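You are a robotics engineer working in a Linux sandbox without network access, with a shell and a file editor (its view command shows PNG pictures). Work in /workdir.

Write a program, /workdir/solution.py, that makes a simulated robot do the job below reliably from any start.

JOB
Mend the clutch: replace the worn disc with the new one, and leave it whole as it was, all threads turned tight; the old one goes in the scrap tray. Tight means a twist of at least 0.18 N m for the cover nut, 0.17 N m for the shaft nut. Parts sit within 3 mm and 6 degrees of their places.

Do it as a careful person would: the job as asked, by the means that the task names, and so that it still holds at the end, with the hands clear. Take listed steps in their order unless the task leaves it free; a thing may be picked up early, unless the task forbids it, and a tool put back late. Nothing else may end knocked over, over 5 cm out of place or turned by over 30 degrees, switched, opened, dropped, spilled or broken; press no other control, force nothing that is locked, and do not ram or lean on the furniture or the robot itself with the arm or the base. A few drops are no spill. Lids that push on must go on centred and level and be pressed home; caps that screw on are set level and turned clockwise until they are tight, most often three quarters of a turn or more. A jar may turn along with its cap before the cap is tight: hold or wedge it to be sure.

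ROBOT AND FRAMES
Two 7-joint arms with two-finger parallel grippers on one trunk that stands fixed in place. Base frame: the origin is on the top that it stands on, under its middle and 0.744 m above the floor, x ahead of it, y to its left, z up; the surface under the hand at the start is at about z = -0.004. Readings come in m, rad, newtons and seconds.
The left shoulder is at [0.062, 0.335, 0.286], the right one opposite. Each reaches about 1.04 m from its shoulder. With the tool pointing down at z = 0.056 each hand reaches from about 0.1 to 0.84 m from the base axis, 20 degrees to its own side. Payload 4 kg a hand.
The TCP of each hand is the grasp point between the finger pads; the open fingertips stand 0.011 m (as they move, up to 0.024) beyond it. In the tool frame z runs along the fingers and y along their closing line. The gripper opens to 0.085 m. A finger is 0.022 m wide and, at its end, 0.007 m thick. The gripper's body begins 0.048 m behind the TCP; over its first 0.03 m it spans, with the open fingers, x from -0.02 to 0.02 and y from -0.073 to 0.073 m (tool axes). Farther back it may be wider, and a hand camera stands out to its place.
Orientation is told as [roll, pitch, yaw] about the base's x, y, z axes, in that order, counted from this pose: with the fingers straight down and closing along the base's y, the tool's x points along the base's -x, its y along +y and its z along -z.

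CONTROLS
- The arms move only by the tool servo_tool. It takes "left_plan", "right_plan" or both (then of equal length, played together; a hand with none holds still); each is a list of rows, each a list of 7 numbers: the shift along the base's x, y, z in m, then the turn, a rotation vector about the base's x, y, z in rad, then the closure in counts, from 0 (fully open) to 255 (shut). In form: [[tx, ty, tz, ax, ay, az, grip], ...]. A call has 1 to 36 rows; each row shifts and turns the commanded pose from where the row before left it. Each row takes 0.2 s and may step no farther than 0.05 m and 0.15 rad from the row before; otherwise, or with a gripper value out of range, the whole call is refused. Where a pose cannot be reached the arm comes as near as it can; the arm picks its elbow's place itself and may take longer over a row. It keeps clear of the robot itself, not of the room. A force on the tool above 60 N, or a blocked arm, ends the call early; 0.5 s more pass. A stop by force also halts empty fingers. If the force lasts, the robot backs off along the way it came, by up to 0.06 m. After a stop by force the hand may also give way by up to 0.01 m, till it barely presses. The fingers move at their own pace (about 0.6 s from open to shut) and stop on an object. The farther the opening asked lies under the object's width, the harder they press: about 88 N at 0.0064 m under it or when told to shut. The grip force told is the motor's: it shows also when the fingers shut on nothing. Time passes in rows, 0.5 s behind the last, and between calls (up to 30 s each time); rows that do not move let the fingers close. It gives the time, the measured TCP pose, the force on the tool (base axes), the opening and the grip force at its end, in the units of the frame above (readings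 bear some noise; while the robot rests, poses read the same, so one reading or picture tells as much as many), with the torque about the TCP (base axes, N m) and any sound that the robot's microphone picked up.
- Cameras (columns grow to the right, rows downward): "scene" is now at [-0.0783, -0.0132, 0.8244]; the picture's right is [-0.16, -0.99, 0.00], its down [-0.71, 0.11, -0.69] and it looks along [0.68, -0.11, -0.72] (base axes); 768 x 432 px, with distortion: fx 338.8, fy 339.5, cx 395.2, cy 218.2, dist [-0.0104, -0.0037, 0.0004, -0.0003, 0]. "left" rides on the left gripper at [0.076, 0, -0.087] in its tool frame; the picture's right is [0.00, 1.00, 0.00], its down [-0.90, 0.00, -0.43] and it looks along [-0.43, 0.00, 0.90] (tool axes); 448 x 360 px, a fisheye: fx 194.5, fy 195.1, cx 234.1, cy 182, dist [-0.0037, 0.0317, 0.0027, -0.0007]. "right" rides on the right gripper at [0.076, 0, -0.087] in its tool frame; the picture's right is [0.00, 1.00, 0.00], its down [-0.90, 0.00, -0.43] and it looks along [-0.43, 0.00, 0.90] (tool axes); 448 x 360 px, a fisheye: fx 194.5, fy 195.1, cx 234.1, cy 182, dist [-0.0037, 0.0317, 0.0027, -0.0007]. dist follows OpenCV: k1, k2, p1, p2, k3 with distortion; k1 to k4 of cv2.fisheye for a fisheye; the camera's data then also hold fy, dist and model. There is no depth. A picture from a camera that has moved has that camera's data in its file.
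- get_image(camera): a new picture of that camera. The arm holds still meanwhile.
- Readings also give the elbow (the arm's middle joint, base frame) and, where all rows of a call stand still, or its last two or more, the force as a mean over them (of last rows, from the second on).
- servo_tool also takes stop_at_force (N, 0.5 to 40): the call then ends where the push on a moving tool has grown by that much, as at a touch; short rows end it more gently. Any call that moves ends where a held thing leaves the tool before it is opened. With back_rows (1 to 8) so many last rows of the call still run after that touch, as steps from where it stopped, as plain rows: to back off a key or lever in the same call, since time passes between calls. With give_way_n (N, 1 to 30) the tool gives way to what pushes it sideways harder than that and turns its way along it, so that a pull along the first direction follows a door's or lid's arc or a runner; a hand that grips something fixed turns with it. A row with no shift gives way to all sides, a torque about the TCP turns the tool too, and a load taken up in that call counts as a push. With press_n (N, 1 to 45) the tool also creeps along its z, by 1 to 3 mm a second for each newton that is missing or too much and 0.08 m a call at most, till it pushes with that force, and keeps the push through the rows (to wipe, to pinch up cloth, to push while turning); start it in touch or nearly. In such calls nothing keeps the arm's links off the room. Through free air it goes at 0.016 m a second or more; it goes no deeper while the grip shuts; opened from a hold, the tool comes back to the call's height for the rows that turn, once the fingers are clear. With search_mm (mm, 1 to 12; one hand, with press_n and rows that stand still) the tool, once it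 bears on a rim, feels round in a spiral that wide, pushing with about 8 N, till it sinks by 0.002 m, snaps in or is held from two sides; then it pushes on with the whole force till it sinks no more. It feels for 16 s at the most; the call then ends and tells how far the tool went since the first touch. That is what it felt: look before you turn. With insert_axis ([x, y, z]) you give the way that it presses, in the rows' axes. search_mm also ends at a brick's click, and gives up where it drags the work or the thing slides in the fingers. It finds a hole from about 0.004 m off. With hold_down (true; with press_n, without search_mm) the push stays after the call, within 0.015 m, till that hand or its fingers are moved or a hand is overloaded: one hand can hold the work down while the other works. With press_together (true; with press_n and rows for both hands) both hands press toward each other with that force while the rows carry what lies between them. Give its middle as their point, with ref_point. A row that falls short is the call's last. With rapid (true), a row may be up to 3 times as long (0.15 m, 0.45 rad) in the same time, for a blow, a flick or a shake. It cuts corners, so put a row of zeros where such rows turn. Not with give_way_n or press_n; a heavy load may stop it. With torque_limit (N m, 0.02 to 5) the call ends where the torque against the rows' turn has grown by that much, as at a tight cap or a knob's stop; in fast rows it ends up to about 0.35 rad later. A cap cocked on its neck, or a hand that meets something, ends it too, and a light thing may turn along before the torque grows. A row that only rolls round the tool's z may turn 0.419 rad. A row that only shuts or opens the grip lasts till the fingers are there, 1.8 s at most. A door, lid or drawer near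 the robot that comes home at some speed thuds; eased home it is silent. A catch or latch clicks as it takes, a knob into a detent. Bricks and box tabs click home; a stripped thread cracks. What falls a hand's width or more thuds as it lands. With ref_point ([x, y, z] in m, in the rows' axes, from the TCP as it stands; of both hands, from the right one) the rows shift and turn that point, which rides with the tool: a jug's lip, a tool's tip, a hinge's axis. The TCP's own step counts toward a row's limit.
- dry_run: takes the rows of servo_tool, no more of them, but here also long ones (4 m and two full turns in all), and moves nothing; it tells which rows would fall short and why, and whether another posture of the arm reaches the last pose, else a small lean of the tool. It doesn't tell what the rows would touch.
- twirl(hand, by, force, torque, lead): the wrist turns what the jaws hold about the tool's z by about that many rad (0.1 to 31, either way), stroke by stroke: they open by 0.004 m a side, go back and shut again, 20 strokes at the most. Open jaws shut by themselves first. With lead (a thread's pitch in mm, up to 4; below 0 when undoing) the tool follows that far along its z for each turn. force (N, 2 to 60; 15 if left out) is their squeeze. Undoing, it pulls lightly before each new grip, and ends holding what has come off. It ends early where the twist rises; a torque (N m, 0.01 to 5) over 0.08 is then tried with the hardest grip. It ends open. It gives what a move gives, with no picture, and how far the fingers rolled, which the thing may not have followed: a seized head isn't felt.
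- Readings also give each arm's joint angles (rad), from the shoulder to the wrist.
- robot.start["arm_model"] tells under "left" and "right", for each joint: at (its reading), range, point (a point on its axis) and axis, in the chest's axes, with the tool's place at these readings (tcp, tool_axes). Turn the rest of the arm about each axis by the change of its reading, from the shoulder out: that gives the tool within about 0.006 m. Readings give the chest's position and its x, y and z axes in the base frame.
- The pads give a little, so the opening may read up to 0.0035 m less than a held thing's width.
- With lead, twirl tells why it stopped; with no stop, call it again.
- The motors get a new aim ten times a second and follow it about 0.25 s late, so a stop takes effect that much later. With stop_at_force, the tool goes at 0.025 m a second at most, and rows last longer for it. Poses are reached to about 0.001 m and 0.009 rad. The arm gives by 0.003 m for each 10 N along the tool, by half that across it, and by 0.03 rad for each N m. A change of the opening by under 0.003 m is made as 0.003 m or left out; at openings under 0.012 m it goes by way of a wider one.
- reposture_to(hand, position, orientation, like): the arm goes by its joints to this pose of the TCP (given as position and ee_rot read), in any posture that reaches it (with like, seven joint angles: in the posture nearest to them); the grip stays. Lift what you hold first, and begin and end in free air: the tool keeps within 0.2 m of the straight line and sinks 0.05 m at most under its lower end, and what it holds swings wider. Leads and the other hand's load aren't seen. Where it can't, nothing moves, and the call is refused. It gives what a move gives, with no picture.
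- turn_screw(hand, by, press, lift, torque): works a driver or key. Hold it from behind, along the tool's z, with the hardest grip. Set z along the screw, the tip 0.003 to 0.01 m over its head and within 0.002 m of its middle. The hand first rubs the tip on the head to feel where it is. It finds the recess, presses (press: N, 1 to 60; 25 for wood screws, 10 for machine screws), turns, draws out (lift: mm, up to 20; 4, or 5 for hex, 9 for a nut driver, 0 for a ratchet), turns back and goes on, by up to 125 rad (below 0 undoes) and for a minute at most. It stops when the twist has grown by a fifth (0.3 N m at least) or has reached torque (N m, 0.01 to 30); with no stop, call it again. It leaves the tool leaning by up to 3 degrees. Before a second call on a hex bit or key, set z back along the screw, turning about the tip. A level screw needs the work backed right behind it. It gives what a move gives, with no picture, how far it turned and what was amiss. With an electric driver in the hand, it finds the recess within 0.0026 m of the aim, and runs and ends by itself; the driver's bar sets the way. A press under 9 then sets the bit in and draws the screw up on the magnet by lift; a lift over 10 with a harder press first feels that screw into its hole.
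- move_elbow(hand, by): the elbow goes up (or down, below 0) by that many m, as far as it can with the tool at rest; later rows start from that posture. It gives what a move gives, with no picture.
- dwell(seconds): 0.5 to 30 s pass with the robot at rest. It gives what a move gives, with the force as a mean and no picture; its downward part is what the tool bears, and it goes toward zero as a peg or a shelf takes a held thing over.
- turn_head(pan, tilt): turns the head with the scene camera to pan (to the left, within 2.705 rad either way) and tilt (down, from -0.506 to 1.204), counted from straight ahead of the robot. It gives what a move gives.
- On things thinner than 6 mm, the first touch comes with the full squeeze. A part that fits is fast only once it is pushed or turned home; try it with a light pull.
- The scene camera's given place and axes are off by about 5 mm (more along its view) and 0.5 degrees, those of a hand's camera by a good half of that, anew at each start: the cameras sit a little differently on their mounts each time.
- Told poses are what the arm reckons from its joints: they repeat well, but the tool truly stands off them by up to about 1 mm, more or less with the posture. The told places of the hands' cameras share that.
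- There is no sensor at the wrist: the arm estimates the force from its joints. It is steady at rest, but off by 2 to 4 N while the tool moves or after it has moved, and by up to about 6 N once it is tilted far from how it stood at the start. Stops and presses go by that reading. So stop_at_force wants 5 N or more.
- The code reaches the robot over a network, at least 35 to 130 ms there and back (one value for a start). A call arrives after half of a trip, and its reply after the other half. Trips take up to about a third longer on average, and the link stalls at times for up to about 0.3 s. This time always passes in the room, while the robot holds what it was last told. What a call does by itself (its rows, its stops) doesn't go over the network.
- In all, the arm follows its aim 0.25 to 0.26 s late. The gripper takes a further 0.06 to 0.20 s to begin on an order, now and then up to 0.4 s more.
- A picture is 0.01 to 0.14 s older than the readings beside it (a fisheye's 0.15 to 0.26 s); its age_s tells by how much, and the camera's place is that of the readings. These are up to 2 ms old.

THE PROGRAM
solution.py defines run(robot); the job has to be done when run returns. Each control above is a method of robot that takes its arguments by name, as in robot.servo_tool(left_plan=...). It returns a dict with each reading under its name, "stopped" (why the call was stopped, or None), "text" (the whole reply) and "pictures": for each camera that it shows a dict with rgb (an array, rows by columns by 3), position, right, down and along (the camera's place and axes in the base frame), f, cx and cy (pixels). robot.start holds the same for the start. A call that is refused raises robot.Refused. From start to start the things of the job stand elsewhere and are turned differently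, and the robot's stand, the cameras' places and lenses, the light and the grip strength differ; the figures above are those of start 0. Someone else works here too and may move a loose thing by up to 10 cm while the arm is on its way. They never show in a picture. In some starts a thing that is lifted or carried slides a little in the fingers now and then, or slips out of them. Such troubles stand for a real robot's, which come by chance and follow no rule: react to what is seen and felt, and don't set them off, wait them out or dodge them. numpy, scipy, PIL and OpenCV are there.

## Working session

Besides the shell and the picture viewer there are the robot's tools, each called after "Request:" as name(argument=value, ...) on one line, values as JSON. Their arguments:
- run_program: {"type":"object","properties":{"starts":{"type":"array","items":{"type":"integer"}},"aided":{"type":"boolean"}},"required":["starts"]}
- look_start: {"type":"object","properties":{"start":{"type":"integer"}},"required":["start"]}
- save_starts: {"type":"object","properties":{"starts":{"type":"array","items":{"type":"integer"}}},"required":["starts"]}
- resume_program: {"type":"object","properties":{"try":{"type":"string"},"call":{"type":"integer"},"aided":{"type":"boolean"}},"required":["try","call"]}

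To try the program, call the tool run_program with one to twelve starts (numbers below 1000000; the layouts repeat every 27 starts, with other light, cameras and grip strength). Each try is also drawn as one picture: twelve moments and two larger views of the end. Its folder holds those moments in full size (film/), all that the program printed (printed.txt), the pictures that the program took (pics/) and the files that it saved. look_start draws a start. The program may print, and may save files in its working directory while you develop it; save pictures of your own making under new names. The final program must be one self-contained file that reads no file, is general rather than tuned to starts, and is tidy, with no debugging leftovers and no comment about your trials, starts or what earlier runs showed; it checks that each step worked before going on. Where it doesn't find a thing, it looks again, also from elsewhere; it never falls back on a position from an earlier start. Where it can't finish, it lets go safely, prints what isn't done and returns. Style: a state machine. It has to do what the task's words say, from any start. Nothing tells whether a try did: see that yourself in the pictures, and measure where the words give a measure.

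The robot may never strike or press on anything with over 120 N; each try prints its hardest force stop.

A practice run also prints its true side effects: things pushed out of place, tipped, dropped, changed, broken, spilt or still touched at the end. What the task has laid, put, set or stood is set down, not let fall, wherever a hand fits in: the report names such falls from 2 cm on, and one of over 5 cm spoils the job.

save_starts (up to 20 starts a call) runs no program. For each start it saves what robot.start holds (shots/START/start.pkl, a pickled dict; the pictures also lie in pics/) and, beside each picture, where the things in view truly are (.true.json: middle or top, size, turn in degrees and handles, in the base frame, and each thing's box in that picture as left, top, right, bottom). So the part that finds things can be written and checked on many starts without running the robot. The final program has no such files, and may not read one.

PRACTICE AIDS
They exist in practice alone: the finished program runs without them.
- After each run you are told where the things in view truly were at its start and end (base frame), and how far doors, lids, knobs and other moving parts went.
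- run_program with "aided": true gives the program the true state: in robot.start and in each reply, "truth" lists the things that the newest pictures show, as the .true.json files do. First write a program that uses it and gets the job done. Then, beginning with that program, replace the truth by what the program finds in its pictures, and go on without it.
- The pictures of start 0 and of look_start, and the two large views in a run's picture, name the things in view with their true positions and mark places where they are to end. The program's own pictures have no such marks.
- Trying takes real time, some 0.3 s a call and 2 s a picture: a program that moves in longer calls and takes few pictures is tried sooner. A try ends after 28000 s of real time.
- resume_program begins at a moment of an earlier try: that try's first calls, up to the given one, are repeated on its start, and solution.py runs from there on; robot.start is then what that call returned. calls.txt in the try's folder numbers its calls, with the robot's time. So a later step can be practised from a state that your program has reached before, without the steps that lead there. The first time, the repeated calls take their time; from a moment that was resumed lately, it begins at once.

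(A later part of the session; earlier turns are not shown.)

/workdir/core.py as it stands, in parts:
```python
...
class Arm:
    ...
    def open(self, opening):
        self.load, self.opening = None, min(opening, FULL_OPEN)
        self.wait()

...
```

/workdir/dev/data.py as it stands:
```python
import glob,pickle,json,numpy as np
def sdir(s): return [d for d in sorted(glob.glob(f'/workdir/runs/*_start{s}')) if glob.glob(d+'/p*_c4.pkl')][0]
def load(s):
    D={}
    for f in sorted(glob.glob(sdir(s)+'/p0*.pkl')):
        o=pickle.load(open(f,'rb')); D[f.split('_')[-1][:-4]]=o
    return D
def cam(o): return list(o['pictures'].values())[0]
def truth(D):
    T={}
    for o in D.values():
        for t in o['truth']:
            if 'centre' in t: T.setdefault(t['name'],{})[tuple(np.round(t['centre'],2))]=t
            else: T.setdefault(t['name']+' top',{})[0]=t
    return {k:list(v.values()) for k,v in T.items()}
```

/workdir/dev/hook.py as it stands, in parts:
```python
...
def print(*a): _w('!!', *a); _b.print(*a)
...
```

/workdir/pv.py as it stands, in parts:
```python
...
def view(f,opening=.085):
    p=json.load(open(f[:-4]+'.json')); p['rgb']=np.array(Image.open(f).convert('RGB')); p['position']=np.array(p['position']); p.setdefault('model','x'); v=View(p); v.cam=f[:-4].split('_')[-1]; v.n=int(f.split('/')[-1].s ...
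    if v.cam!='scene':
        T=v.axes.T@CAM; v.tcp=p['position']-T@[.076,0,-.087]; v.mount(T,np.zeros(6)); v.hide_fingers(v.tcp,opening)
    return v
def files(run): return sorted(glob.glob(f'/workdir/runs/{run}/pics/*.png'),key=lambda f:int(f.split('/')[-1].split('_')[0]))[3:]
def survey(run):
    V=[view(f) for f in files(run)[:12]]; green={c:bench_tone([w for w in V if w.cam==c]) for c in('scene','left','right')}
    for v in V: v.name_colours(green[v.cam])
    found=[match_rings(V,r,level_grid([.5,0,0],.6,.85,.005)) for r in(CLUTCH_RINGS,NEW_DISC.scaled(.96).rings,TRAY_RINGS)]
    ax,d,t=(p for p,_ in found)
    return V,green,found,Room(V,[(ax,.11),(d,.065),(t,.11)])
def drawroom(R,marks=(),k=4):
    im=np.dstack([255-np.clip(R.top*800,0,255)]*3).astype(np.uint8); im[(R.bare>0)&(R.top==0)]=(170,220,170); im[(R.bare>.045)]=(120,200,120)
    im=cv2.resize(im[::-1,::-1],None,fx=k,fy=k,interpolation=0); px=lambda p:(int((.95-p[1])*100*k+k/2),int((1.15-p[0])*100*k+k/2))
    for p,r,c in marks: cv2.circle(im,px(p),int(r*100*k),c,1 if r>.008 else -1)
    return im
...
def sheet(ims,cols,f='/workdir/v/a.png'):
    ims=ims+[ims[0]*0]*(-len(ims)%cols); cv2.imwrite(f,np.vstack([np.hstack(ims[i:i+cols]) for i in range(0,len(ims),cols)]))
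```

View /workdir/runs/041_start162/film.png

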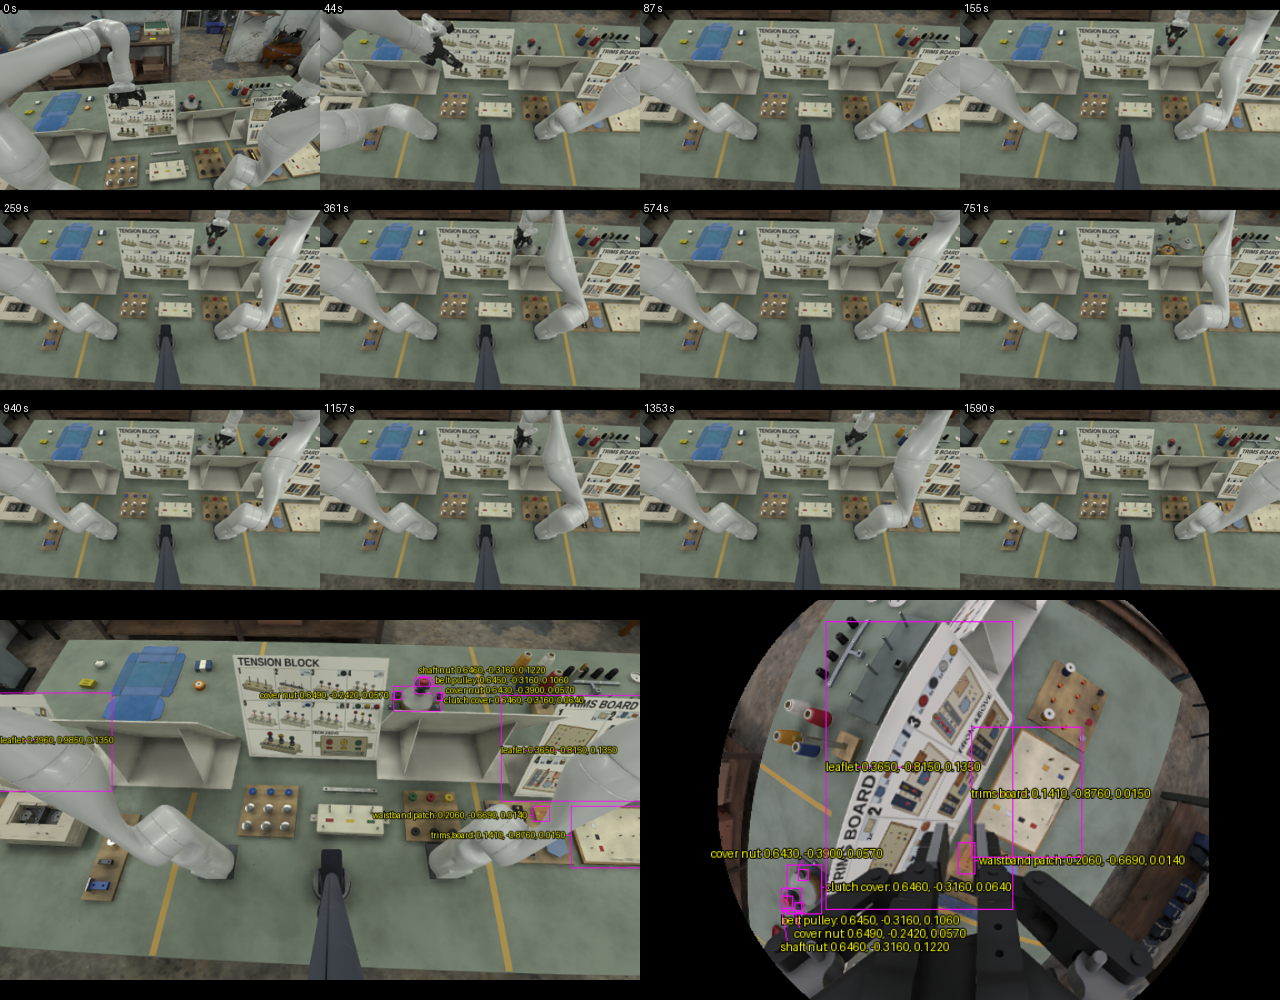

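View /workdir/runs/041_start167/film.png

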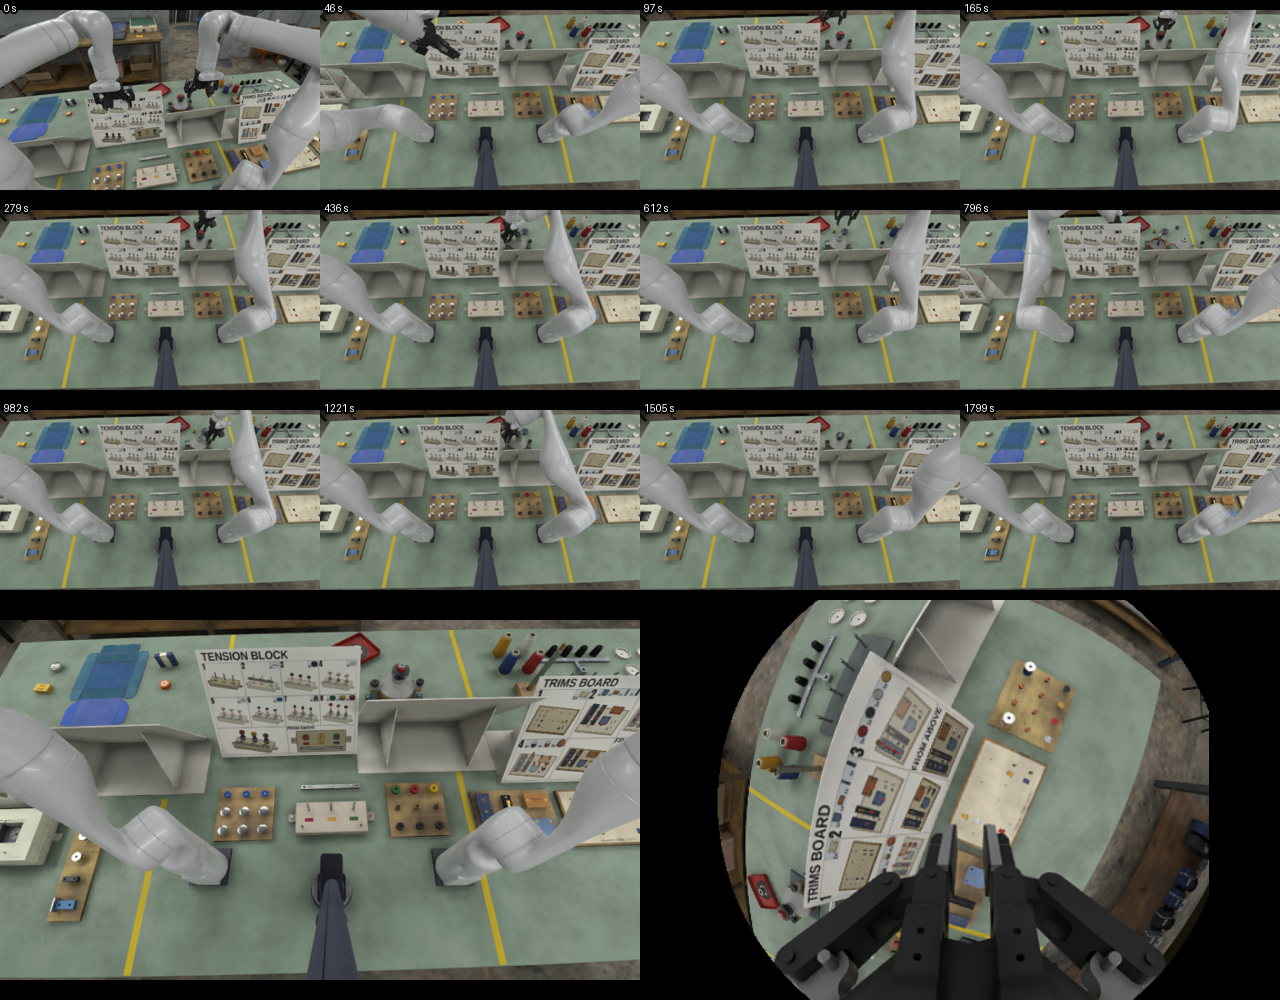

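View /workdir/runs/041_start179/film.png

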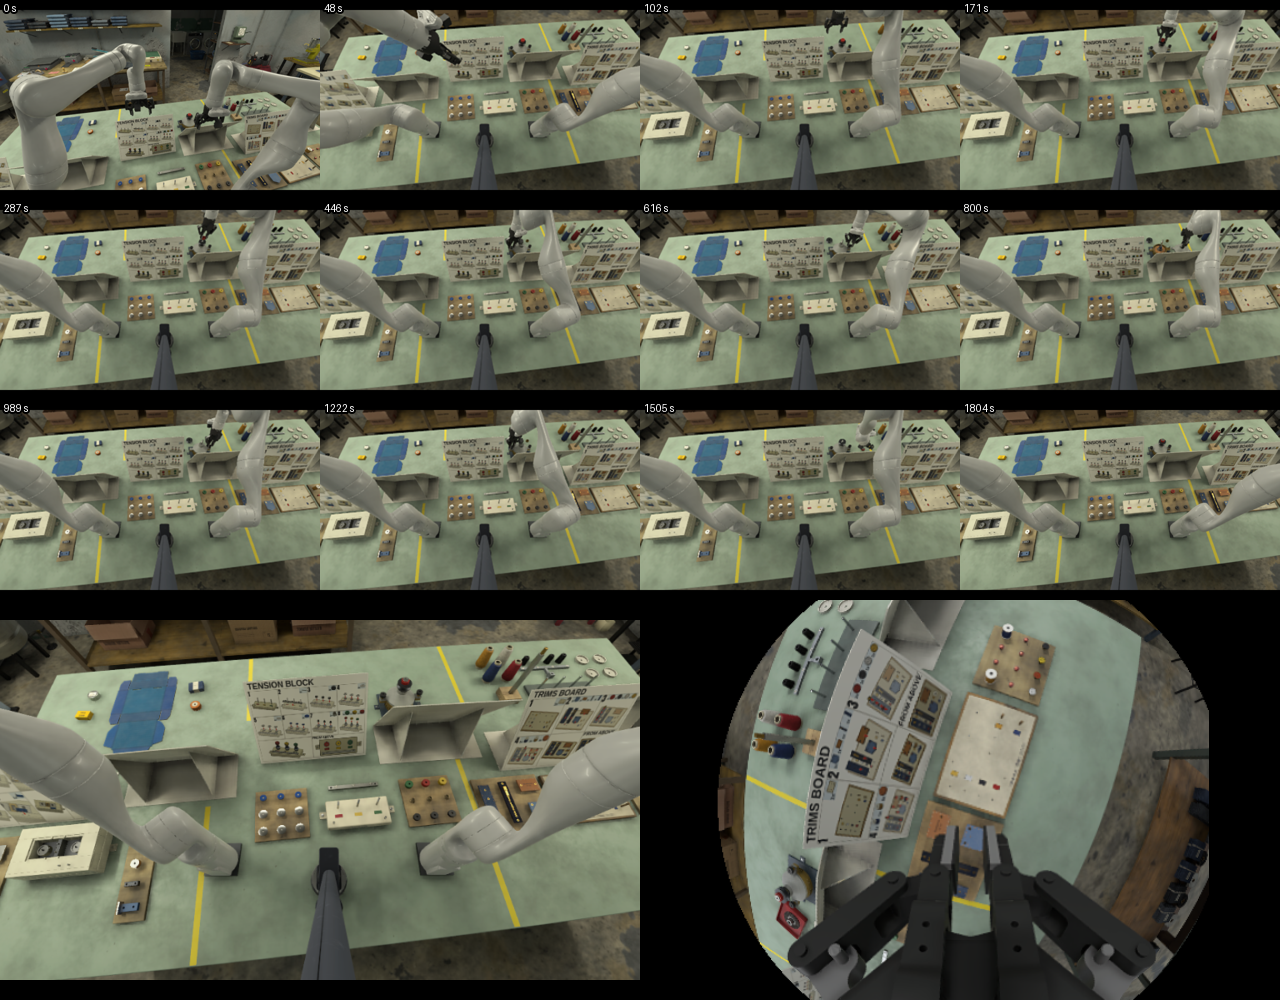

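View /workdir/runs/041_start187/film.png

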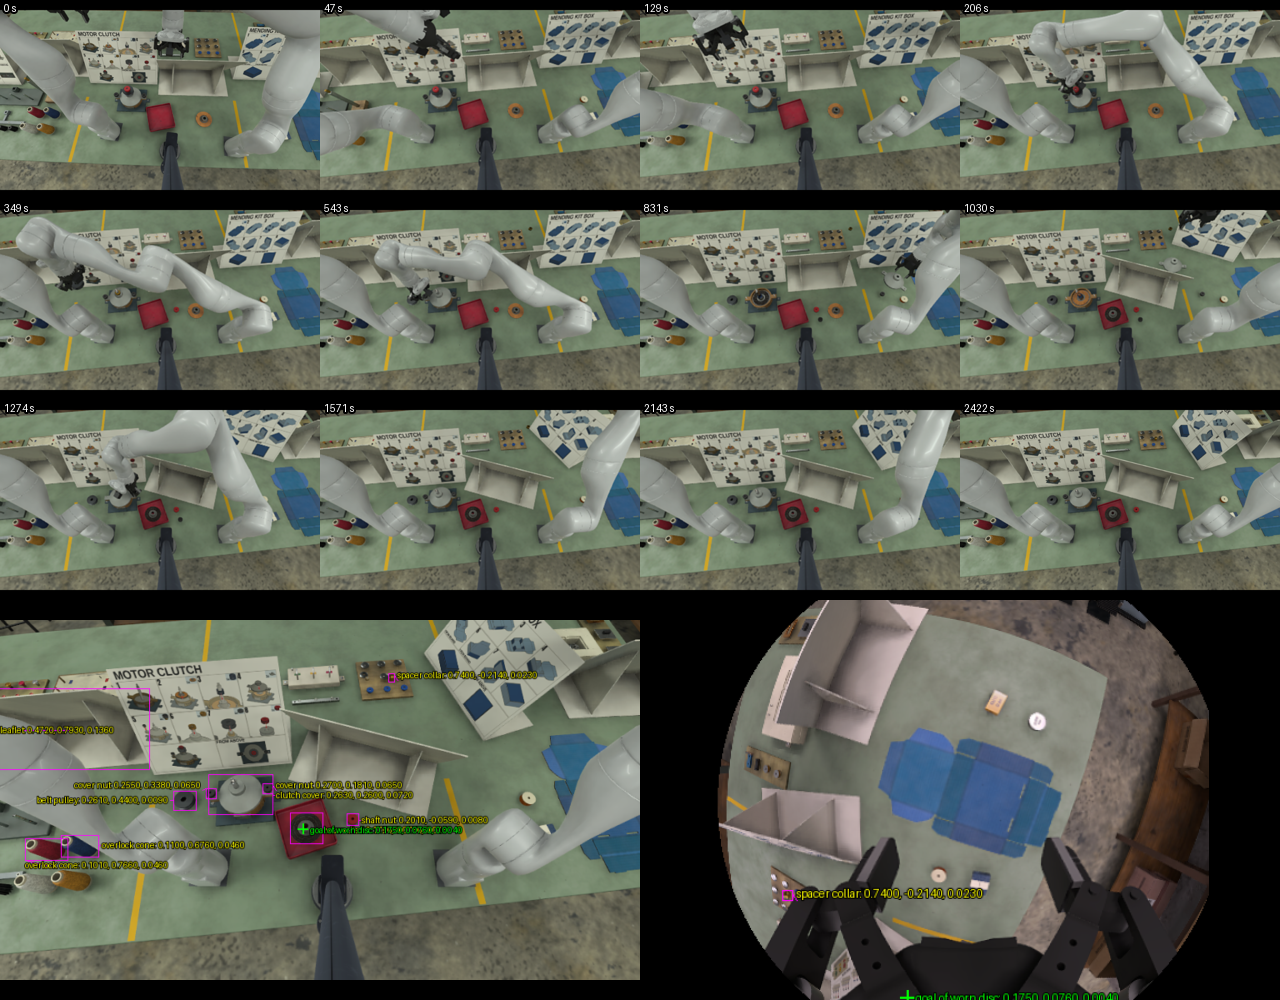

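```bash
cd /workdir && ls runs/041_start162/pics/*.png | wc -l; head -5 runs/041_start187/calls.txt | cut -c1-300; wc -l runs/041_start187/calls.txt; cat > /tmp/s.py <<'E'
import sys
exec(open('/workdir/pv.py').read())
run=sys.argv[1]; a,b=int(sys.argv[2]),int(sys.argv[3])
fs=files(run)[a:b]
ims=[]
for f in fs:
    im=cv2.imread(f); im=cv2.resize(im,(320,257)); v=view(f)
    cv2.putText(im,f.split('/')[-1][:-4]+' '+str(np.round(v.tcp,2)),(3,12),0,.4,(0,255,255),1); ims.append(im)
sheet(ims,int(sys.argv[4]) if len(sys.argv)>4 else 5)
E
python3 /tmp/s.py 041_start162 22 34 4
```

```text
54
1 1.3 s servo_tool
2 2.2 s servo_tool
3 10.8 s reposture_to
4 11.6 s servo_tool
5 12.9 s servo_tool
1372 runs/041_start187/calls.txt
```

View /workdir/v/a.png

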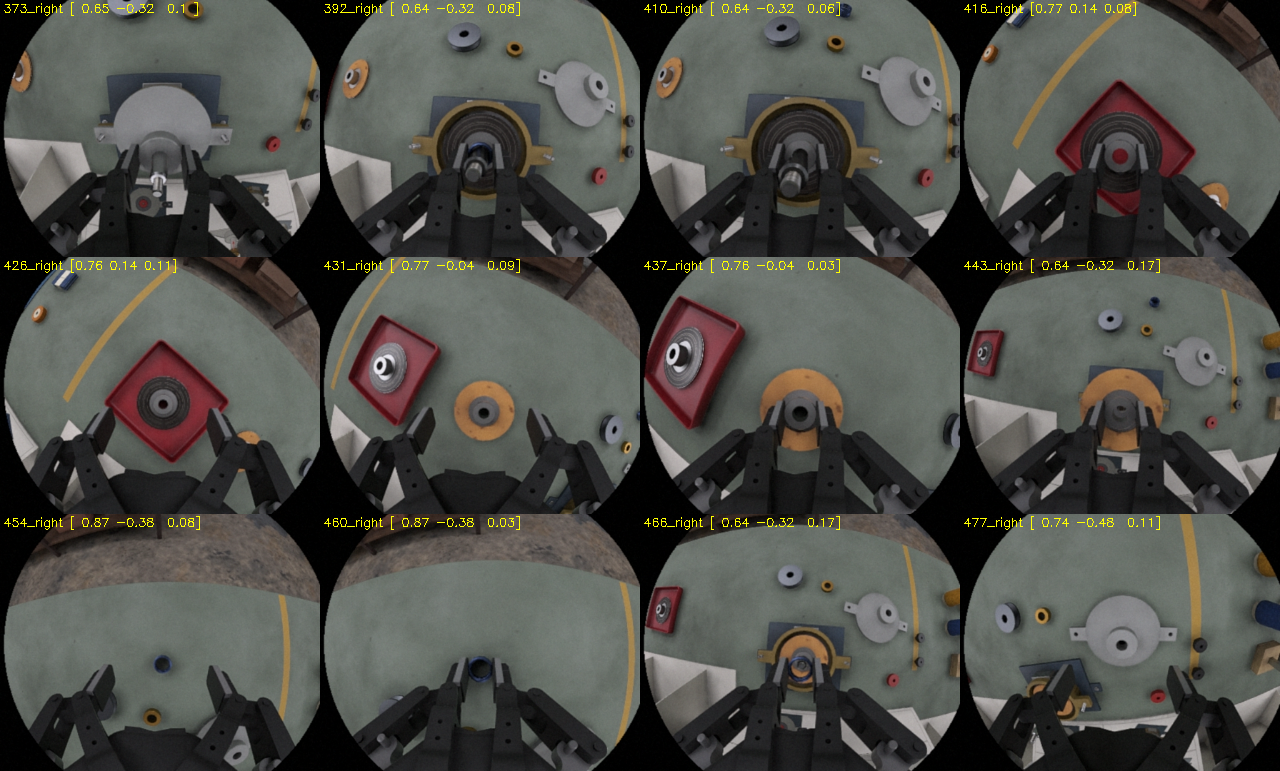

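```bash
cd /workdir && ls runs/041_start187/pics/*.png | wc -l; python3 - <<'E'
exec(open('/workdir/pv.py').read())
T={int(l.split()[0]):float(l.split()[1]) for l in open('/workdir/runs/041_start187/calls.txt')}
for i,f in enumerate(files('041_start187')):
    v=view(f)
    if v.cam!='scene' and i>20 and i<90: print(i,v.n,v.cam[0],T[v.n],np.round(v.tcp,3),end=' | ')
E
python3 /tmp/s.py 041_start187 27 47 5
```

```text
144
21 136 r 222.3 [0.263 0.259 0.207] | 22 207 r 361.9 [0.263 0.258 0.161] | 23 228 r 397.9 [0.261 0.257 0.134] | 24 247 r 432.3 [0.261 0.256 0.124] | 25 373 r 653.1 [0.255 0.337 0.097] | 26 483 r 862.6 [0.27  0.179 0.098] | 27 506 r 895.5 [0.263 0.259 0.108] | 28 527 r 926.3 [0.259 0.252 0.085] | 29 546 r 951.5 [0.26  0.252 0.069] | 30 554 r 959.2 [0.176 0.071 0.089] | 31 563 r 979.5 [0.176 0.067 0.118] | 32 569 r 984.5 [ 0.194 -0.164  0.089] | 33 575 r 996.3 [ 0.195 -0.167  0.033] | 34 582 r 1009.9 [0.26  0.252 0.188] | 35 593 r 1025.1 [0.2   0.493 0.083] | 36 599 r 1032.6 [0.199 0.493 0.028] | 37 605 r 1039.2 [0.259 0.252 0.183] | 38 618 r 1059.4 [ 0.402 -0.56   0.115] | 39 629 r 1077.4 [ 0.402 -0.562  0.061] | 40 635 r 1088.4 [0.263 0.261 0.215] | 41 645 r 1105.0 [ 0.458 -0.398  0.36 ] | 42 649 r 1109.5 [ 0.458 -0.281  0.36 ] | 43 656 r 1123.2 [ 0.522 -0.326  0.116] | 44 662 r 1139.9 [ 0.523 -0.313  0.06 ] | 45 668 r 1155.1 [0.263 0.26  0.215] | 46 679 r 1185.1 [ 0.301 -0.461  0.09 ] | 47 691 r 1210.9 [ 0.301 -0.461  0.034] | 48 698 r 1229.8 [0.27 0.18 0.19] | 49 808 r 1427.7 [ 0.14  -0.079  0.09 ] | 50 819 r 1450.4 [ 0.139 -0.079  0.034] | 51 825 r 1462.4 [0.252 0.332 0.189] | 52 940 r 1642.8 [ 0.852 -0.337  0.082] | 53 947 r 1653.9 [ 0.777 -0.403  0.361] | 54 952 r 1660.8 [ 0.777 -0.276  0.36 ] | 55 957 r 1676.9 [ 0.878 -0.327  0.083] | 56 963 r 1698.9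 [ 0.877 -0.325  0.027] | 57 972 r 1715.4 [ 0.798 -0.389  0.36 ] | 58 976 r 1721.0 [ 0.798 -0.263  0.36 ] | 59 981 r 1730.6 [ 0.879 -0.329  0.082] | 60 987 r 1736.1 [ 0.878 -0.328  0.027] | 61 998 r 1757.5 [ 0.63  -0.111  0.36 ] | 62 1002 r 1765.9 [0.636 0.017 0.36 ] | 63 1006 r 1771.7 [ 0.516 -0.054  0.36 ] | 64 1011 r 1782.6 [ 0.752 -0.044  0.359] | 65 1015 r 1800.1 [ 0.626 -0.271  0.359] | 66 1022 l 1808.4 [0.625 0.248 0.36 ] | 67 1030 r 1822.9 [0.257 0.507 0.081] | 68 1042 r 1839.4 [ 0.63  -0.111  0.36 ] | 69 1046 r 1848.0 [0.636 0.016 0.36 ] | 70 1050 r 1855.1 [ 0.517 -0.054  0.36 ] | 71 1055 r 1864.2 [ 0.751 -0.043  0.36 ] | 72 1059 r 1879.7 [ 0.626 -0.27   0.36 ] | 73 1067 l 1890.8 [0.625 0.249 0.36 ] | 74 1071 l 1896.7 [0.334 0.176 0.36 ] | 75 1080 r 1907.8 [0.257 0.504 0.083] | 76 1092 r 1930.3 [ 0.631 -0.11   0.36 ] | 77 1096 r 1936.3 [0.637 0.016 0.36 ] | 78 1100 r 1947.5 [ 0.516 -0.054  0.36 ] | 79 1105 r 1957.7 [ 0.751 -0.043  0.36 ] | 80 1109 r 1976.0 [ 0.625 -0.27   0.36 ] | 81 1117 l 1988.6 [0.625 0.248 0.36 ] | 82 1126 r 1999.0 [0.261 0.501 0.083] | 83 1133 r 2015.8 [ 0.631 -0.111  0.36 ] | 84 1137 r 2021.9 [0.636 0.016 0.36 ] | 85 1141 r 2035.6 [ 0.517 -0.054  0.359] | 86 1145 r 2041.0 [ 0.752 -0.043  0.359] | 87 1149 r 2047.5 [ 0.626 -0.27   0.359] | 88 1158 l 2065.7 [0.625 0.248 0.359] | 89 1162 l 2069.6 [0.335 0.177 0.36 ] | 
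```

View /workdir/v/a.png

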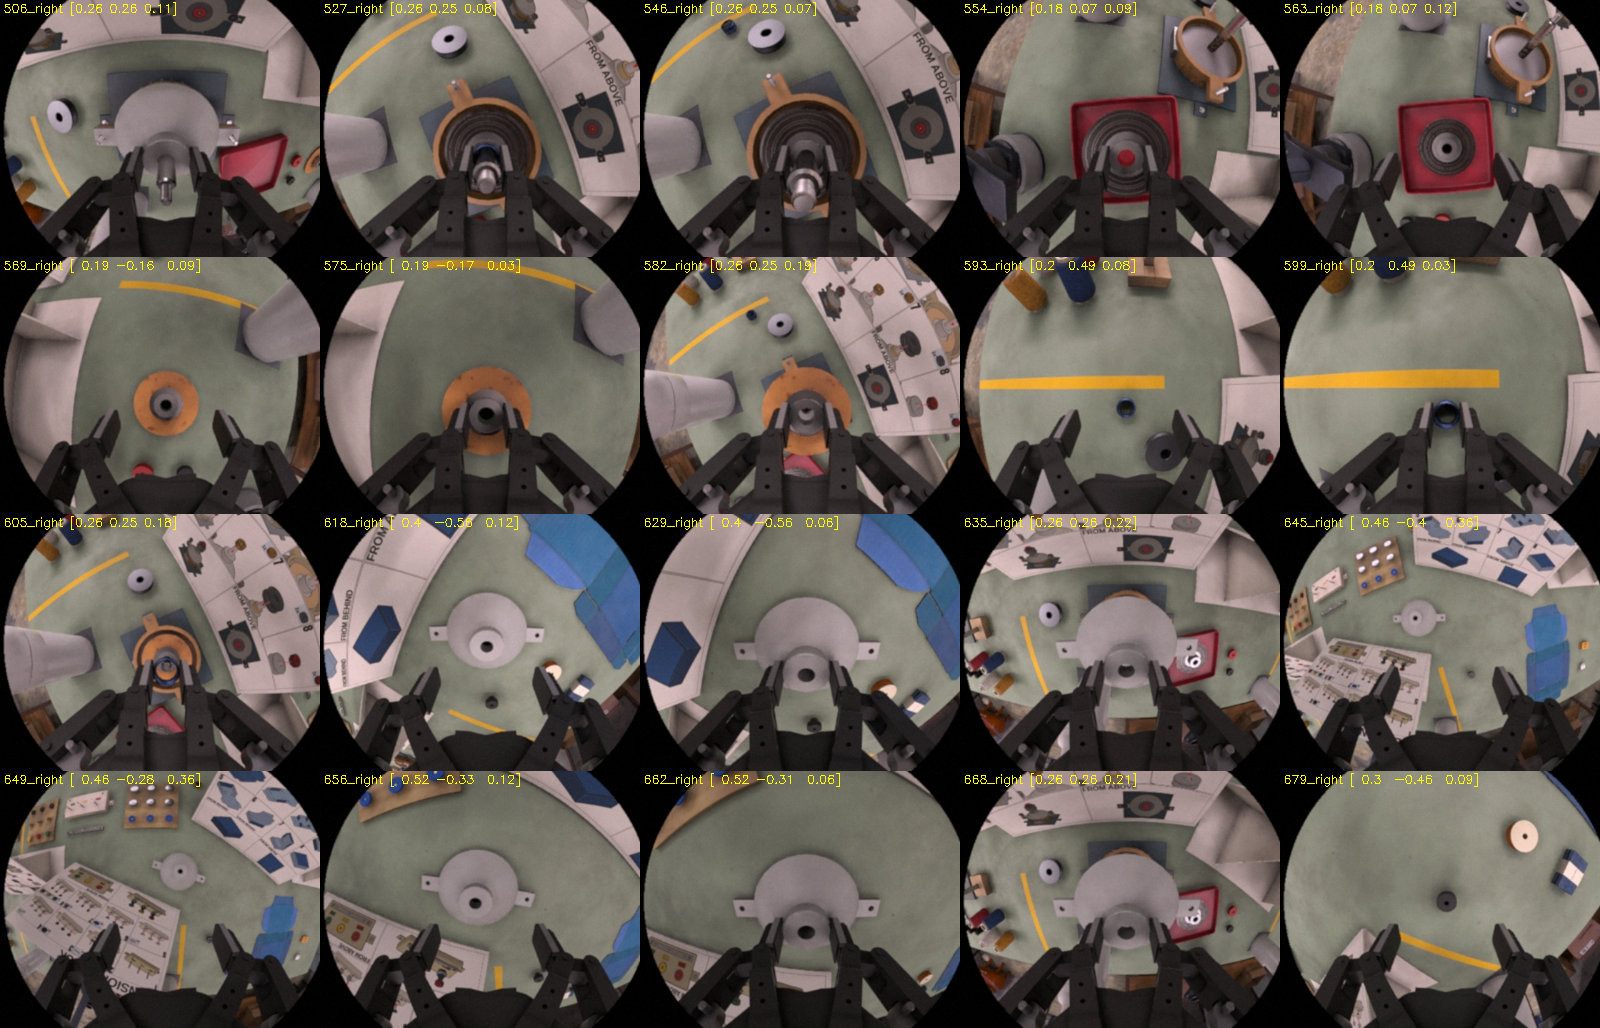

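```bash
cd /workdir && sed -n 605,648p runs/041_start187/calls.txt | tr '\n' ';'; echo; cat mock.py | head -120; cat dev/hook.py; cat rs.sh
```

```text
605 1039.2 s servo_tool;606 1040.3 s servo_tool;607 1041.1 s servo_tool;608 1041.2 s get_image;609 1042.2 s servo_tool;610 1044.4 s servo_tool;611 1048.9 s servo_tool;612 1050.7 s servo_tool;613 1051.4 s servo_tool;614 1051.5 s get_image;615 1052.3 s servo_tool;616 1057.4 s servo_tool;617 1058.4 s servo_tool;618 1059.4 s servo_tool;619 1060.7 s servo_tool;620 1061.9 s servo_tool;621 1063.4 s servo_tool;622 1069.8 s servo_tool;623 1071.7 s servo_tool;624 1072.5 s servo_tool;625 1072.6 s get_image;626 1074.3 s servo_tool;627 1075.0 s servo_tool;628 1076.6 s servo_tool;629 1077.4 s servo_tool;630 1080.8 s servo_tool;631 1081.9 s servo_tool;632 1083.1 s servo_tool;633 1086.5 s servo_tool;634 1087.7 s servo_tool;635 1088.4 s servo_tool;636 1088.5 s get_image;637 1089.5 s servo_tool;638 1091.7 s servo_tool;639 1098.6 s servo_tool;640 1100.0 s move_elbow;641 1101.6 s servo_tool;642 1102.3 s servo_tool;643 1102.4 s get_image;644 1103.6 s servo_tool;645 1105.0 s servo_tool;646 1105.7 s servo_tool;647 1107.5 s servo_tool;648 1108.7 s servo_tool;
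"""offline dry run of the whole job on the survey dataset, checked against the true things"""
import warnings; warnings.simplefilter('ignore')
import sys,os,time,pickle,traceback; sys.path.insert(0,'dev')
from data import load,cam
exec(open('core.py').read())
TT=pickle.load(open('truth.pkl','rb'))
src=open('t5.py').read(); exec(src[src.index('def Rof'):src.index('DISC=')])
class Refused(Exception): pass
class R:
    Refused=Refused
    def __init__(s):
        s.st={}; s.t=0
        for h,y in(('left',.1),('right',-.35)): s.st.update({h+'_position':[.45,y,.37],h+'_ee_rot':[0,0,0],h+'_opening':.085,h+'_finger_force':0,h+'_torque':[0,0,0],h+'_force':[0,0,0],h+'_elbow':[0,0,.7],h+'_joint angles':[0]*7})
        s.st['stopped']=None; s.st['text']=''; s.start=dict(s.st); s.touch=None
    def servo_tool(s,**k):
        h='left' if 'left_plan' in k else 'right'; P=np.array(k[h+'_plan']); assert 1<=len(P)<=36
        p=np.array(s.st[h+'_position']); Q=Rotation.from_euler('xyz',s.st[h+'_ee_rot']); s.st['stopped']=None
        for r in P:
            assert np.linalg.norm(r[:3])<=.05,r
            z=Q.as_matrix()[:,2]; assert np.linalg.norm(r[3:6])<=(.419 if np.linalg.norm(np.cross(z,r[3:6]))<2e-3 else .15),r
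            p=p+r[:3]; Q=Rotation.from_rotvec(r[3:6])*Q
            if 'stop_at_force' in k and s.touch is not None and p[2]<s.touch: p[2]=s.touch; s.st['stopped']='touch'; break
        s.t+=.5+.2*len(P)
        s.st[h+'_position']=p.tolist(); s.st[h+'_ee_rot']=Q.as_euler('xyz').tolist()
        w=.085*(1-P[-1,6]/255); part=s.J.part; pw=part and (2*part.skirt if part.on_its_head and h!=s.J.arm.side else part.width); g=part is not None and w<pw
        s.st[h+'_opening']=pw if g else w; s.st[h+'_finger_force']=50*g; s.st[h+'_torque']=[0,0,.5*g]
        arm=s.J.arms[h=='right']
        return dict(s.st)
    def reposture_to(s,hand,position,orientation,like):
        s.st[hand+'_position']=position; s.st[hand+'_ee_rot']=orientation; return dict(s.st)
    def move_elbow(s,hand,by): return dict(s.st)
def main(s,verbose):
    T=TT[s]; r=R(); J=r.J=Job(r); G=globals()
    z0=T['new disc'][0]['foot_top_z'][0]; ax=np.array([*T['shaft nut'][0]['centre'][:2],z0]); size=apart(*[t['centre'] for t in T['cover nut']][:2])/.16
    disc=np.array([*T['new disc'][0]['centre'][:2],z0]); tray=np.array([*T['scrap tray top'][0]['top'][:2],z0])
    cache=f'/tmp/room{s}.pkl'
    if not os.path.exists(cache):
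        import glob; D={}; exec(open('ds.py').read(),D)
        run=[f[5:] for f in sorted(glob.glob('runs/01[67]_*')+glob.glob('runs/020_*')) if int(f.split('start')[1])%27==s]
        if not run: return
        run=run[-1]
        pickle.dump(Room(list(D['shots'](run,want=lambda st,n:st in('survey','take_off')))[:12],((ax,.11),(disc,.065),(tray,.11))).__dict__,open(cache,'wb'))
    TR=Tray(tray,T['scrap tray'][0]['size'][0] if 'scrap tray' in T else .15,np.radians(T['scrap tray top'][0]['yaw']))
    J.room=Room.__new__(Room); J.room.__dict__=pickle.load(open(cache,'rb'))
    LP=np.vstack([leaf(t) for t in T['leaflet']])
    small=[t for k,v in T.items() for t in v if 'centre' in t and k not in('leaflet','new disc','clutch cover','belt pulley','cover nut','shaft nut','scrap tray','square mast') and max(t['size'][:2])<.12]
    from scipy.spatial import cKDTree; tree=cKDTree(LP); worst={}; cur=['']; log=[]; SP=[]
    def survey():
        for a in J.arms: a.open(FULL_OPEN); a.unfold(J.rest_pose(a))
        J.axis,J.new_disc.place,J.tray=ax.copy(),disc.copy(),TR
        J.worker=min(J.arms,key=lambda a:apart(a.shoulder,ax)); r.touch=z0+PULLEY_TOP*size+finger_tip(.042); return J.measure
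    tips=[1,1]; flips=[1]*('F' in os.environ)
    J.survey=survey; J.look=lambda a:None
    tops=np.array([ax+NUT_TOP*size*UP]+[[*t['centre'][:2],z0+COVER_NUT_TOP*size] for t in T['cover nut'][:2]])
    G.update(match_rings=lambda *a,**k:(ax,1),adjust=lambda v,p,f,re:(tops[:len(p)],np.zeros(6),.1),find_studs=lambda *a:tops[1:],fit_tray=lambda *a:TR,shows_sleeve=lambda *a:bool(flips and flips.pop()),find_ears=lambda *a:J.stud_angle,find_ear_holes=lambda v,p,a,s:a)
    J.seen_in_hand=lambda *v:J.offset; J.inspect=lambda p,*a:(p.note_turned_over() if p in J.cover_nuts and flips and flips.pop() else setattr(p,'tipped',bool(p.small and p.name in os.environ.get('T','') and tips and tips.pop())))
    G['lies_in_tray']=lambda *a:True; fh=J.feel_height
    def feel(h): r.touch=h+finger_tip(J.worker.opening); x=fh(h); r.touch=None; return x
    J.feel_height=feel
    J.comes_free=lambda:cur[0].startswith('take_off')
    sd=J.set_down
    def set_down(pose,*a):
        r.touch=pose[2]; sd(pose,*a); r.touch=None; p=J.part; SP.append((pose,p.extent))
        d=min([apart(t['centre'],pose)-max(t['size'][:2])/2 for t in small]+[9]); dl=apart(LP[LP[:,2]<.08],pose).min()
        log.append('%s%s%.1f@%.2f,%.2f'%(p.name[:8],J.arm.side[0].upper(),pose[4],*pose[:2])+('(!%.0f)'%(1000*(min(d,dl)-p.extent)) if min(d,dl)-p.extent<.015 else ''))
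    J.set_down=set_down
    def check(arm,poses):
        c,rad,ok=arm.balls(poses); g=(tree.query(c)[0]-rad).min()
        if not ok.all(): g=-1
        worst[cur[0]]=min(worst.get(cur[0],9),g)
        if verbose and g<.012:
            gg=(tree.query(c)[0]-rad); i,b=np.unravel_index(gg.argmin(),gg.shape); print('   ',arm.side,'true %.0f map %.0f'%(1000*g,1000*(J.room.gap(c)-rad)[i,b]),'row',i,'of',len(poses),'ball',b,c[i,b].round(3),poses[i].round(2))
    fo,cr=Arm.follow,Arm.creep
    def follow(a,poses): check(a,poses); return fo(a,poses)
    def creep(a,h,force=7.,**k): x=cr(a,h,force,**k); check(a,a.pose[None]); return x
    Arm.follow,Arm.creep=follow,creep
    t0=time.process_time(); st=J.survey; n=0
    try:
        while st and n<200:
            n+=1; cur[0]=st.__name__+' '+(J.part.name if J.part else '')
            if st.__name__=='choose': r.touch=None
            if verbose and st.__name__ not in('choose','deliver'): print(cur[0],int(r.t))
            try: st=st()
            except Trouble as e: st=J.after(st,e)
    finally: Arm.follow,Arm.creep=fo,cr
    if 'C' in os.environ:
        w=J.parts[-2]
        for g in J.grasps:
            P,c=J.best_pose(w,g,tray); cc,rad,ok=g[0].balls(P)
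            if c<.3: sp=J.free_spots(w); sc=J.spot_costs(w,g,sp); oc=np.min([J.spot_costs(w,h,sp) for h in J.grasps if h[0] is not g[0]],0); k=(sc+oc).argmin(); print(g[0].side,g[1],'%.3f'%c,'map %.0f true %.0f'%(1000*(J.room.gap(cc)-rad).min(),1000*(tree.query(cc)[0]-rad).min()),sp[k].round(2),sc[k].round(3),oc[k].round(3))
    if 'M' in os.environ:
        room=J.room; im=cv2.applyColorMap((room.top/.3*255).astype('uint8'),cv2.COLORMAP_JET); im[room.top==0]=(90,90,90); im[room.bare>0]=(0,0,0); im[(room.bare>0)&(room.top>0)]=(255,0,255)
        K=4; im=cv2.resize(im,None,fx=K,fy=K,interpolation=0); px=lambda p:tuple(int(c*K+K/2) for c in room.cells(np.array([p[0],p[1],0]))[1::-1])
        sp=level_grid(J.axis,.6,.7,.02).reshape(-1,3); sp=sp[room.free_radius(sp)>.035]
        for q in J.parts: q.spot0,q.spot=q.spot,None
        c=J.best_pose(J.parts[3],(J.worker,0.),sp)[1]
        for p,x in zip(sp,c):
            if x<.2: cv2.circle(im,px(p),1,(0,255,0) if x<.005 else (0,255,255) if x<.02 else (0,0,255),-1)
        for p in LP[LP[:,2]>LP[:,2].max()-.005]: cv2.circle(im,px(p),1,(255,255,255))
        for t in small: cv2.circle(im,px(t['centre']),int(max(t['size'][:2])*50*K),(200,200,100))
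        for p,rad in [(ax,.09),(disc,.045),(tray,.075)]: cv2.circle(im,px(p),int(rad*100*K),(255,255,255))
        for p,rad in SP: cv2.circle(im,px(p),int(rad*100*K),(255,100,255),2)
        cv2.imwrite(f'v/m{s}.png',im[::-1,::-1][20:-50])
    bad={k:int(1000*v) for k,v in worst.items() if v<.015}
    print(s,J.worker.side,'cpu %.0f'%(time.process_time()-t0),'min %.0f'%(1000*min(worst.values())),bad,' '.join(log) if verbose or 'L' in os.environ else [l for l in log if '!' in l]+log[7:])
import builtins
def print(*a):
    if not a[0].__class__==str or not a[0].startswith('The new'): builtins.print(*a)
for s in (map(int,sys.argv[1:]) if len(sys.argv)>1 else range(27)): main(s,'V' in os.environ)


# ======== development hook ========
import builtins as _b, pickle as _pk, time as _time, traceback as _tb
_log = open('log.txt', 'w'); _rec = []; _J = [None]; _T = {}
np.set_printoptions(suppress=True, linewidth=200)
def _w(*a): _b.print(*a, file=_log, flush=True)
def print(*a): _w('!!', *a); _b.print(*a)
def _mm(v): return '[' + ' '.join('%.1f' % (1000 * x) for x in np.ravel(v)) + ']'
def _truth(name, near=None):
    ts = [t for t in _T.get('now', []) if t['name'] == name and 'centre' in t]
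    if not ts: return ''
    t = min(ts, key=lambda t: apart(t['centre'], near)) if near is not None else ts[0]
    return 'T%s y%s t%s' % ('[%.0f %.0f %.0f]' % tuple(1000 * x for x in [*t['centre'][:2], t['foot_top_z'][0]]), int(t['yaw']), t.get('tilt'))
_NAMES = {'pulley': 'belt pulley', 'spacer': 'spacer collar', 'cover': 'clutch cover', 'spring': 'clutch spring'}
class _Robot:
    def __init__(s, r): s.r = r; s.start = r.start; s.Refused = r.Refused; s.n = 0; s.t = 0; s.pics = 0; s.tr = ''
    def __getattr__(s, name):
        def call(**k):
            s.n += 1
            if '_inject' in globals(): _inject(name, k)
            try: o = getattr(s.r, name)(**k)
            except s.r.Refused as e: _w('#%d REFUSED' % s.n, name, e); s.n -= 1; raise
            if o.get('truth'): _T['now'] = o['truth']
            _rec.append((name, k, {a: ({c: {x: cv2.imencode('.png', y)[1] if x == 'rgb' else y for x, y in p.items()} for c, p in b.items()} if a == 'pictures' else b) for a, b in o.items()}))
            J = _J[0]
            if name == 'get_image':
                s.pics += 1; _w('#%d pic %d %s' % (s.n, s.pics, k['camera'])); return o
            s.t = o['time_s']
            h = 'left' if 'left_plan' in k else 'right' if 'right_plan' in k else k.get('hand')
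            if h:
                plan = np.array(k.get(h + '_plan', [[0] * 7])); opt = ' '.join('%s=%s' % (a[:6], b) for a, b in k.items() if 'plan' not in a and name == 'servo_tool') + name * (name != 'servo_tool')
                tr = _truth(_NAMES.get(J.part.name, J.part.name), o[h + '_position']) if J and J.part else ''
                ex = {a: b for a, b in o.items() if not a.startswith(('left', 'right', 'chest', 'head', 'stopped')) and a not in ('text', 'truth', 'pictures', 'time_s', 'stopped') and b}
                d = plan[:, :3].sum(0); d = _mm(d) if abs(d[:2]).max() > 5e-4 else 'z%.1f' % (1000 * d[2]) if abs(d[2]) > 1e-4 else ''
                _w(' '.join(('#%d %s %s %s %s> %s F%.0f,%.0f,%.0f Tz%.2f w%.1f g%.0f %s %s %s' % (s.n, h[0], d, 'r%.2f' % plan[:, 5].sum() if abs(plan[:, 5].sum()) > .004 else '', opt, _mm(o[h + '_position']), *o[h + '_force'], o[h + '_torque'][2], o[h + '_opening'] * 1000, o[h + '_finger_force'], tr if tr != s.tr else '', (o['stopped'] or '').replace(' (%s hand)' % h, '').replace('the force on the tool changed by as much as was asked', 'TOUCH').split('; the commanded')[0][:150], ex or '')).split())); s.tr = tr
            return o
        return call
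_states = {}
def _dump(J, state):
    if not J.agenda: return
    d = {k: v for k, v in J.__dict__.items() if not callable(v) and k not in ('robot', 'room', 'arms', 'grasps', 'views', 'worker', 'arm', 'parts', 'agenda', 'part', 'grasp', 'new_disc')}
    d['tray'] = J.tray.__dict__
    _states[J.robot.n] = _pk.dumps((d, [{k: v for k, v in a.__dict__.items() if k not in ('robot', 'reply')} for a in J.arms], [p.__dict__ for p in J.parts],
        [(J.parts.index(p), s) for p, s in J.agenda], J.parts.index(J.part), J.arms.index(J.worker), J.arms.index(J.arm), J.grasp and (J.arms.index(J.grasp[0]), J.grasp[1])))
    if 'views' not in _states:
        _states['views'] = [(dict(v.lens, rgb=cv2.imencode('.png', v.lens['rgb'])[1]), cv2.imencode('.png', v.seen)[1]) for v in J.views]
def _restore(J, path, call):
    S = _pk.load(open(path, 'rb')); d, arms, parts, agenda, part, worker, arm, grasp = _pk.loads(S[call]); J.__dict__.update(d)
    J.tray = Tray(**J.tray) if isinstance(J.tray, dict) else Tray(J.tray, J.tray_side)
    for a, x in zip(J.arms, arms): a.__dict__.update(x)
    J.parts = [p.scaled(J.size) for p in STACK + [NEW_DISC]]
    for p, x in zip(J.parts, parts): p.__dict__.update({k: v for k, v in x.items() if k in ('state', 'home', 'place', 'spot', 'tipped', 'troubled', 'last_seen') or k in ('width', 'skirt') and x['skirt'] or not hasattr(p, k)})
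    J.new_disc = J.parts[-1]; J.agenda = [(J.parts[i], s) for i, s in agenda]; J.part = J.parts[part]; J.part.troubled |= 'troubled' not in parts[0]; J.worker = J.arms[worker]; J.arm = J.arms[arm]; J.grasp = grasp and (J.arms[grasp[0]], grasp[1])
    n = (len(S['views']) - 2) // 2
    for (lens, seen), cam in zip(S['views'], ['scene'] * 2 + ['left'] * n + ['right'] * n):
        v = View(dict(lens, rgb=cv2.imdecode(lens['rgb'], 1))); v.seen = cv2.imdecode(seen, 0); v.name_colours(J.green[cam]); J.views.append(v)
    J.tray.yaw = fit_tray(min(J.views[2:], key=lambda v: apart(v.origin, J.tray.middle)), J.tray.middle, [J.tray.side]).yaw; J.room = Room(J.views, S['known']); J.robot.n = call
_room_init = Room.__init__
def _room(self, views, known): _states['known'] = _pk.loads(_pk.dumps(known)); _room_init(self, views, known)
Room.__init__ = _room
def _state(f):
    def g(self):
        _w('== %s %s t=%.0f call %d' % (f.__name__, self.part.name if self.part else '', self.robot.t, self.robot.n))
        _dump(self, f.__name__)
        r = f(self)
        if f.__name__ == 'survey': _w('  found', _mm(self.axis), _mm(self.new_disc.place), self.tray)
        if f.__name__ == 'measure': _w('  size %.3f' % self.size, _mm(self.axis), _mm(self.worker.camera_error), [_mm(p.home[:2]) for p in self.cover_nuts])
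        return r
    g.__name__ = f.__name__
    return g
for _n in 'survey measure take_off pick_up stand_up turn_over deliver park scrap fit retake tighten search recover finish give_up'.split() + list(globals().get('_MORE', [])):
    if hasattr(Job, _n): setattr(Job, _n, _state(getattr(Job, _n)))
def _show(owner, name, fmt):
    f = getattr(owner, name) if owner else globals()[name]
    def g(*a, **k):
        r = f(*a, **k); _w('  ..', name, fmt(r, a)); return r
    setattr(owner, name, g) if owner else globals().__setitem__(name, g)
_show(Job, 'seen_in_hand', lambda r, a: _mm(r) + ' offset ' + _mm(a[0].offset))
_show(Job, 'centre_on', lambda r, a: _mm(r[:3]) + ' from ' + _mm(a[2][:3]))
_show(Job, 'stroke', lambda r, a: '%.2f' % r)
_show(Job, 'feel_height', lambda r, a: _mm([r - a[1]]))
_show(None, 'lies_in_tray', lambda r, a: r)
_show(Job, 'inspect', lambda r, a: _mm(a[1].place) + ' edge %.2f' % a[2].edge_strength(a[2].fit_circles(a[1].place, a[1].circles, .005)[None], a[1].circles)[0] + ' TIPPED' * a[1].tipped + ' HEAD' * a[1].on_its_head)
_show(Job, 'roll_range', lambda r, a: np.round(r, 1))
_show(Job, 'route', lambda r, a: (round(float(r[0]), 3), r[1][0].side, r[1][1], None if r[2] is None else _mm(r[2])))
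_show(Job, 'parking_spot', lambda r, a: (a[1].name, _mm(r[:2])))
_show(None, 'match_rings', lambda r, a: _mm(r[0]) + ' %.2f' % r[1])
_show(None, 'adjust', lambda r, a: _mm(r[0]) + ' %.2f' % r[2])
_show(None, 'fit_tray', lambda r, a: r)
_show(None, 'find_ear_holes', lambda r, a: '%.2f deg off' % np.degrees(r - a[2]))
_run = run
def run(robot):
    r = _Robot(robot); _J[0] = J = Job(r)
    if '_RESUME' in globals(): _restore(J, *_RESUME); J.survey = J.choose
    try: _MAIN(J) if '_MAIN' in globals() else J.run()
    except Exception: _w(_tb.format_exc()); raise
    finally: _pk.dump((dict(robot.start, pictures=None), _rec), open('rec.pkl', 'wb')); _pk.dump(_states, open('states.pkl', 'wb'))
#!/bin/bash
# rs.sh RUN_start PATTERN [extra file] [python lines]: build a resuming solution; prints the call
cd /workdir; ./build.sh >/dev/null; n=$(grep -m1 -E "^== $2" runs/$1/log.txt | sed 's/.*call //')
echo "_RESUME = ('/workdir/runs/$1/states.pkl', $n)" >> solution.py; [ -n "$3" ] && cat $3 >> solution.py; echo -e "$4" >> solution.py; python3 -m py_compile solution.py; echo "resume $1 at $n"
```

```bash
cd /workdir && python3 - <<'E'
exec(open('/workdir/pv.py').read())
L=[l.split() for l in open('/workdir/runs/041_start187/calls.txt')]
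G=[l for l in L if l[3]=='get_image']
F=files('041_start187'); print(len(G),len(F))
for i in (27,28,38,39,40,41,42,43): print(i,F[i].split('/')[-1],G[i])
a,b=int(G[40][0]),int(G[41][0])
for l in L[a-1:b]: print(l)
V,green,found,R=survey('041_start187')
print(found)
cv2.imwrite('v/a.png',drawroom(R,[(found[0][0],.09,(0,0,255)),(found[1][0],.047,(0,160,255)),(found[2][0],.075,(0,0,160)),((.402,-.56),.09,(255,0,0)),((.523,-.313),.06,(255,0,255)),((.852,-.337),.015,(255,0,0)),((.301,-.461),.015,(255,0,0))],k=6))
E
```

```text
141 141
27 506_right.png ['457', '810.0', 's', 'get_image']
28 527_right.png ['477', '850.0', 's', 'get_image']
38 618_right.png ['565', '980.4', 's', 'get_image']
39 629_right.png ['576', '996.3', 's', 'get_image']
40 635_right.png ['582', '1009.9', 's', 'get_image']
41 645_right.png ['592', '1023.1', 's', 'get_image']
42 649_right.png ['596', '1027.1', 's', 'get_image']
43 656_right.png ['602', '1035.4', 's', 'get_image']
['582', '1009.9', 's', 'get_image']
['583', '1011.8', 's', 'servo_tool']
['584', '1016.1', 's', 'servo_tool']
['585', '1017.1', 's', 'servo_tool']
['586', '1017.8', 's', 'servo_tool']
['587', '1018.6', 's', 'servo_tool']
['588', '1019.8', 's', 'servo_tool']
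['589', '1021.3', 's', 'servo_tool']
['590', '1022.3', 's', 'servo_tool']
['591', '1023.1', 's', 'servo_tool']
['592', '1023.1', 's', 'get_image']
[(array([0.26 , 0.255, 0.   ]), 1.1538362503051758), (array([ 0.195, -0.17 ,  0.   ]), 1.1400821208953857), (array([0.18, 0.08, 0.  ]), 0.9850273132324219)]
```

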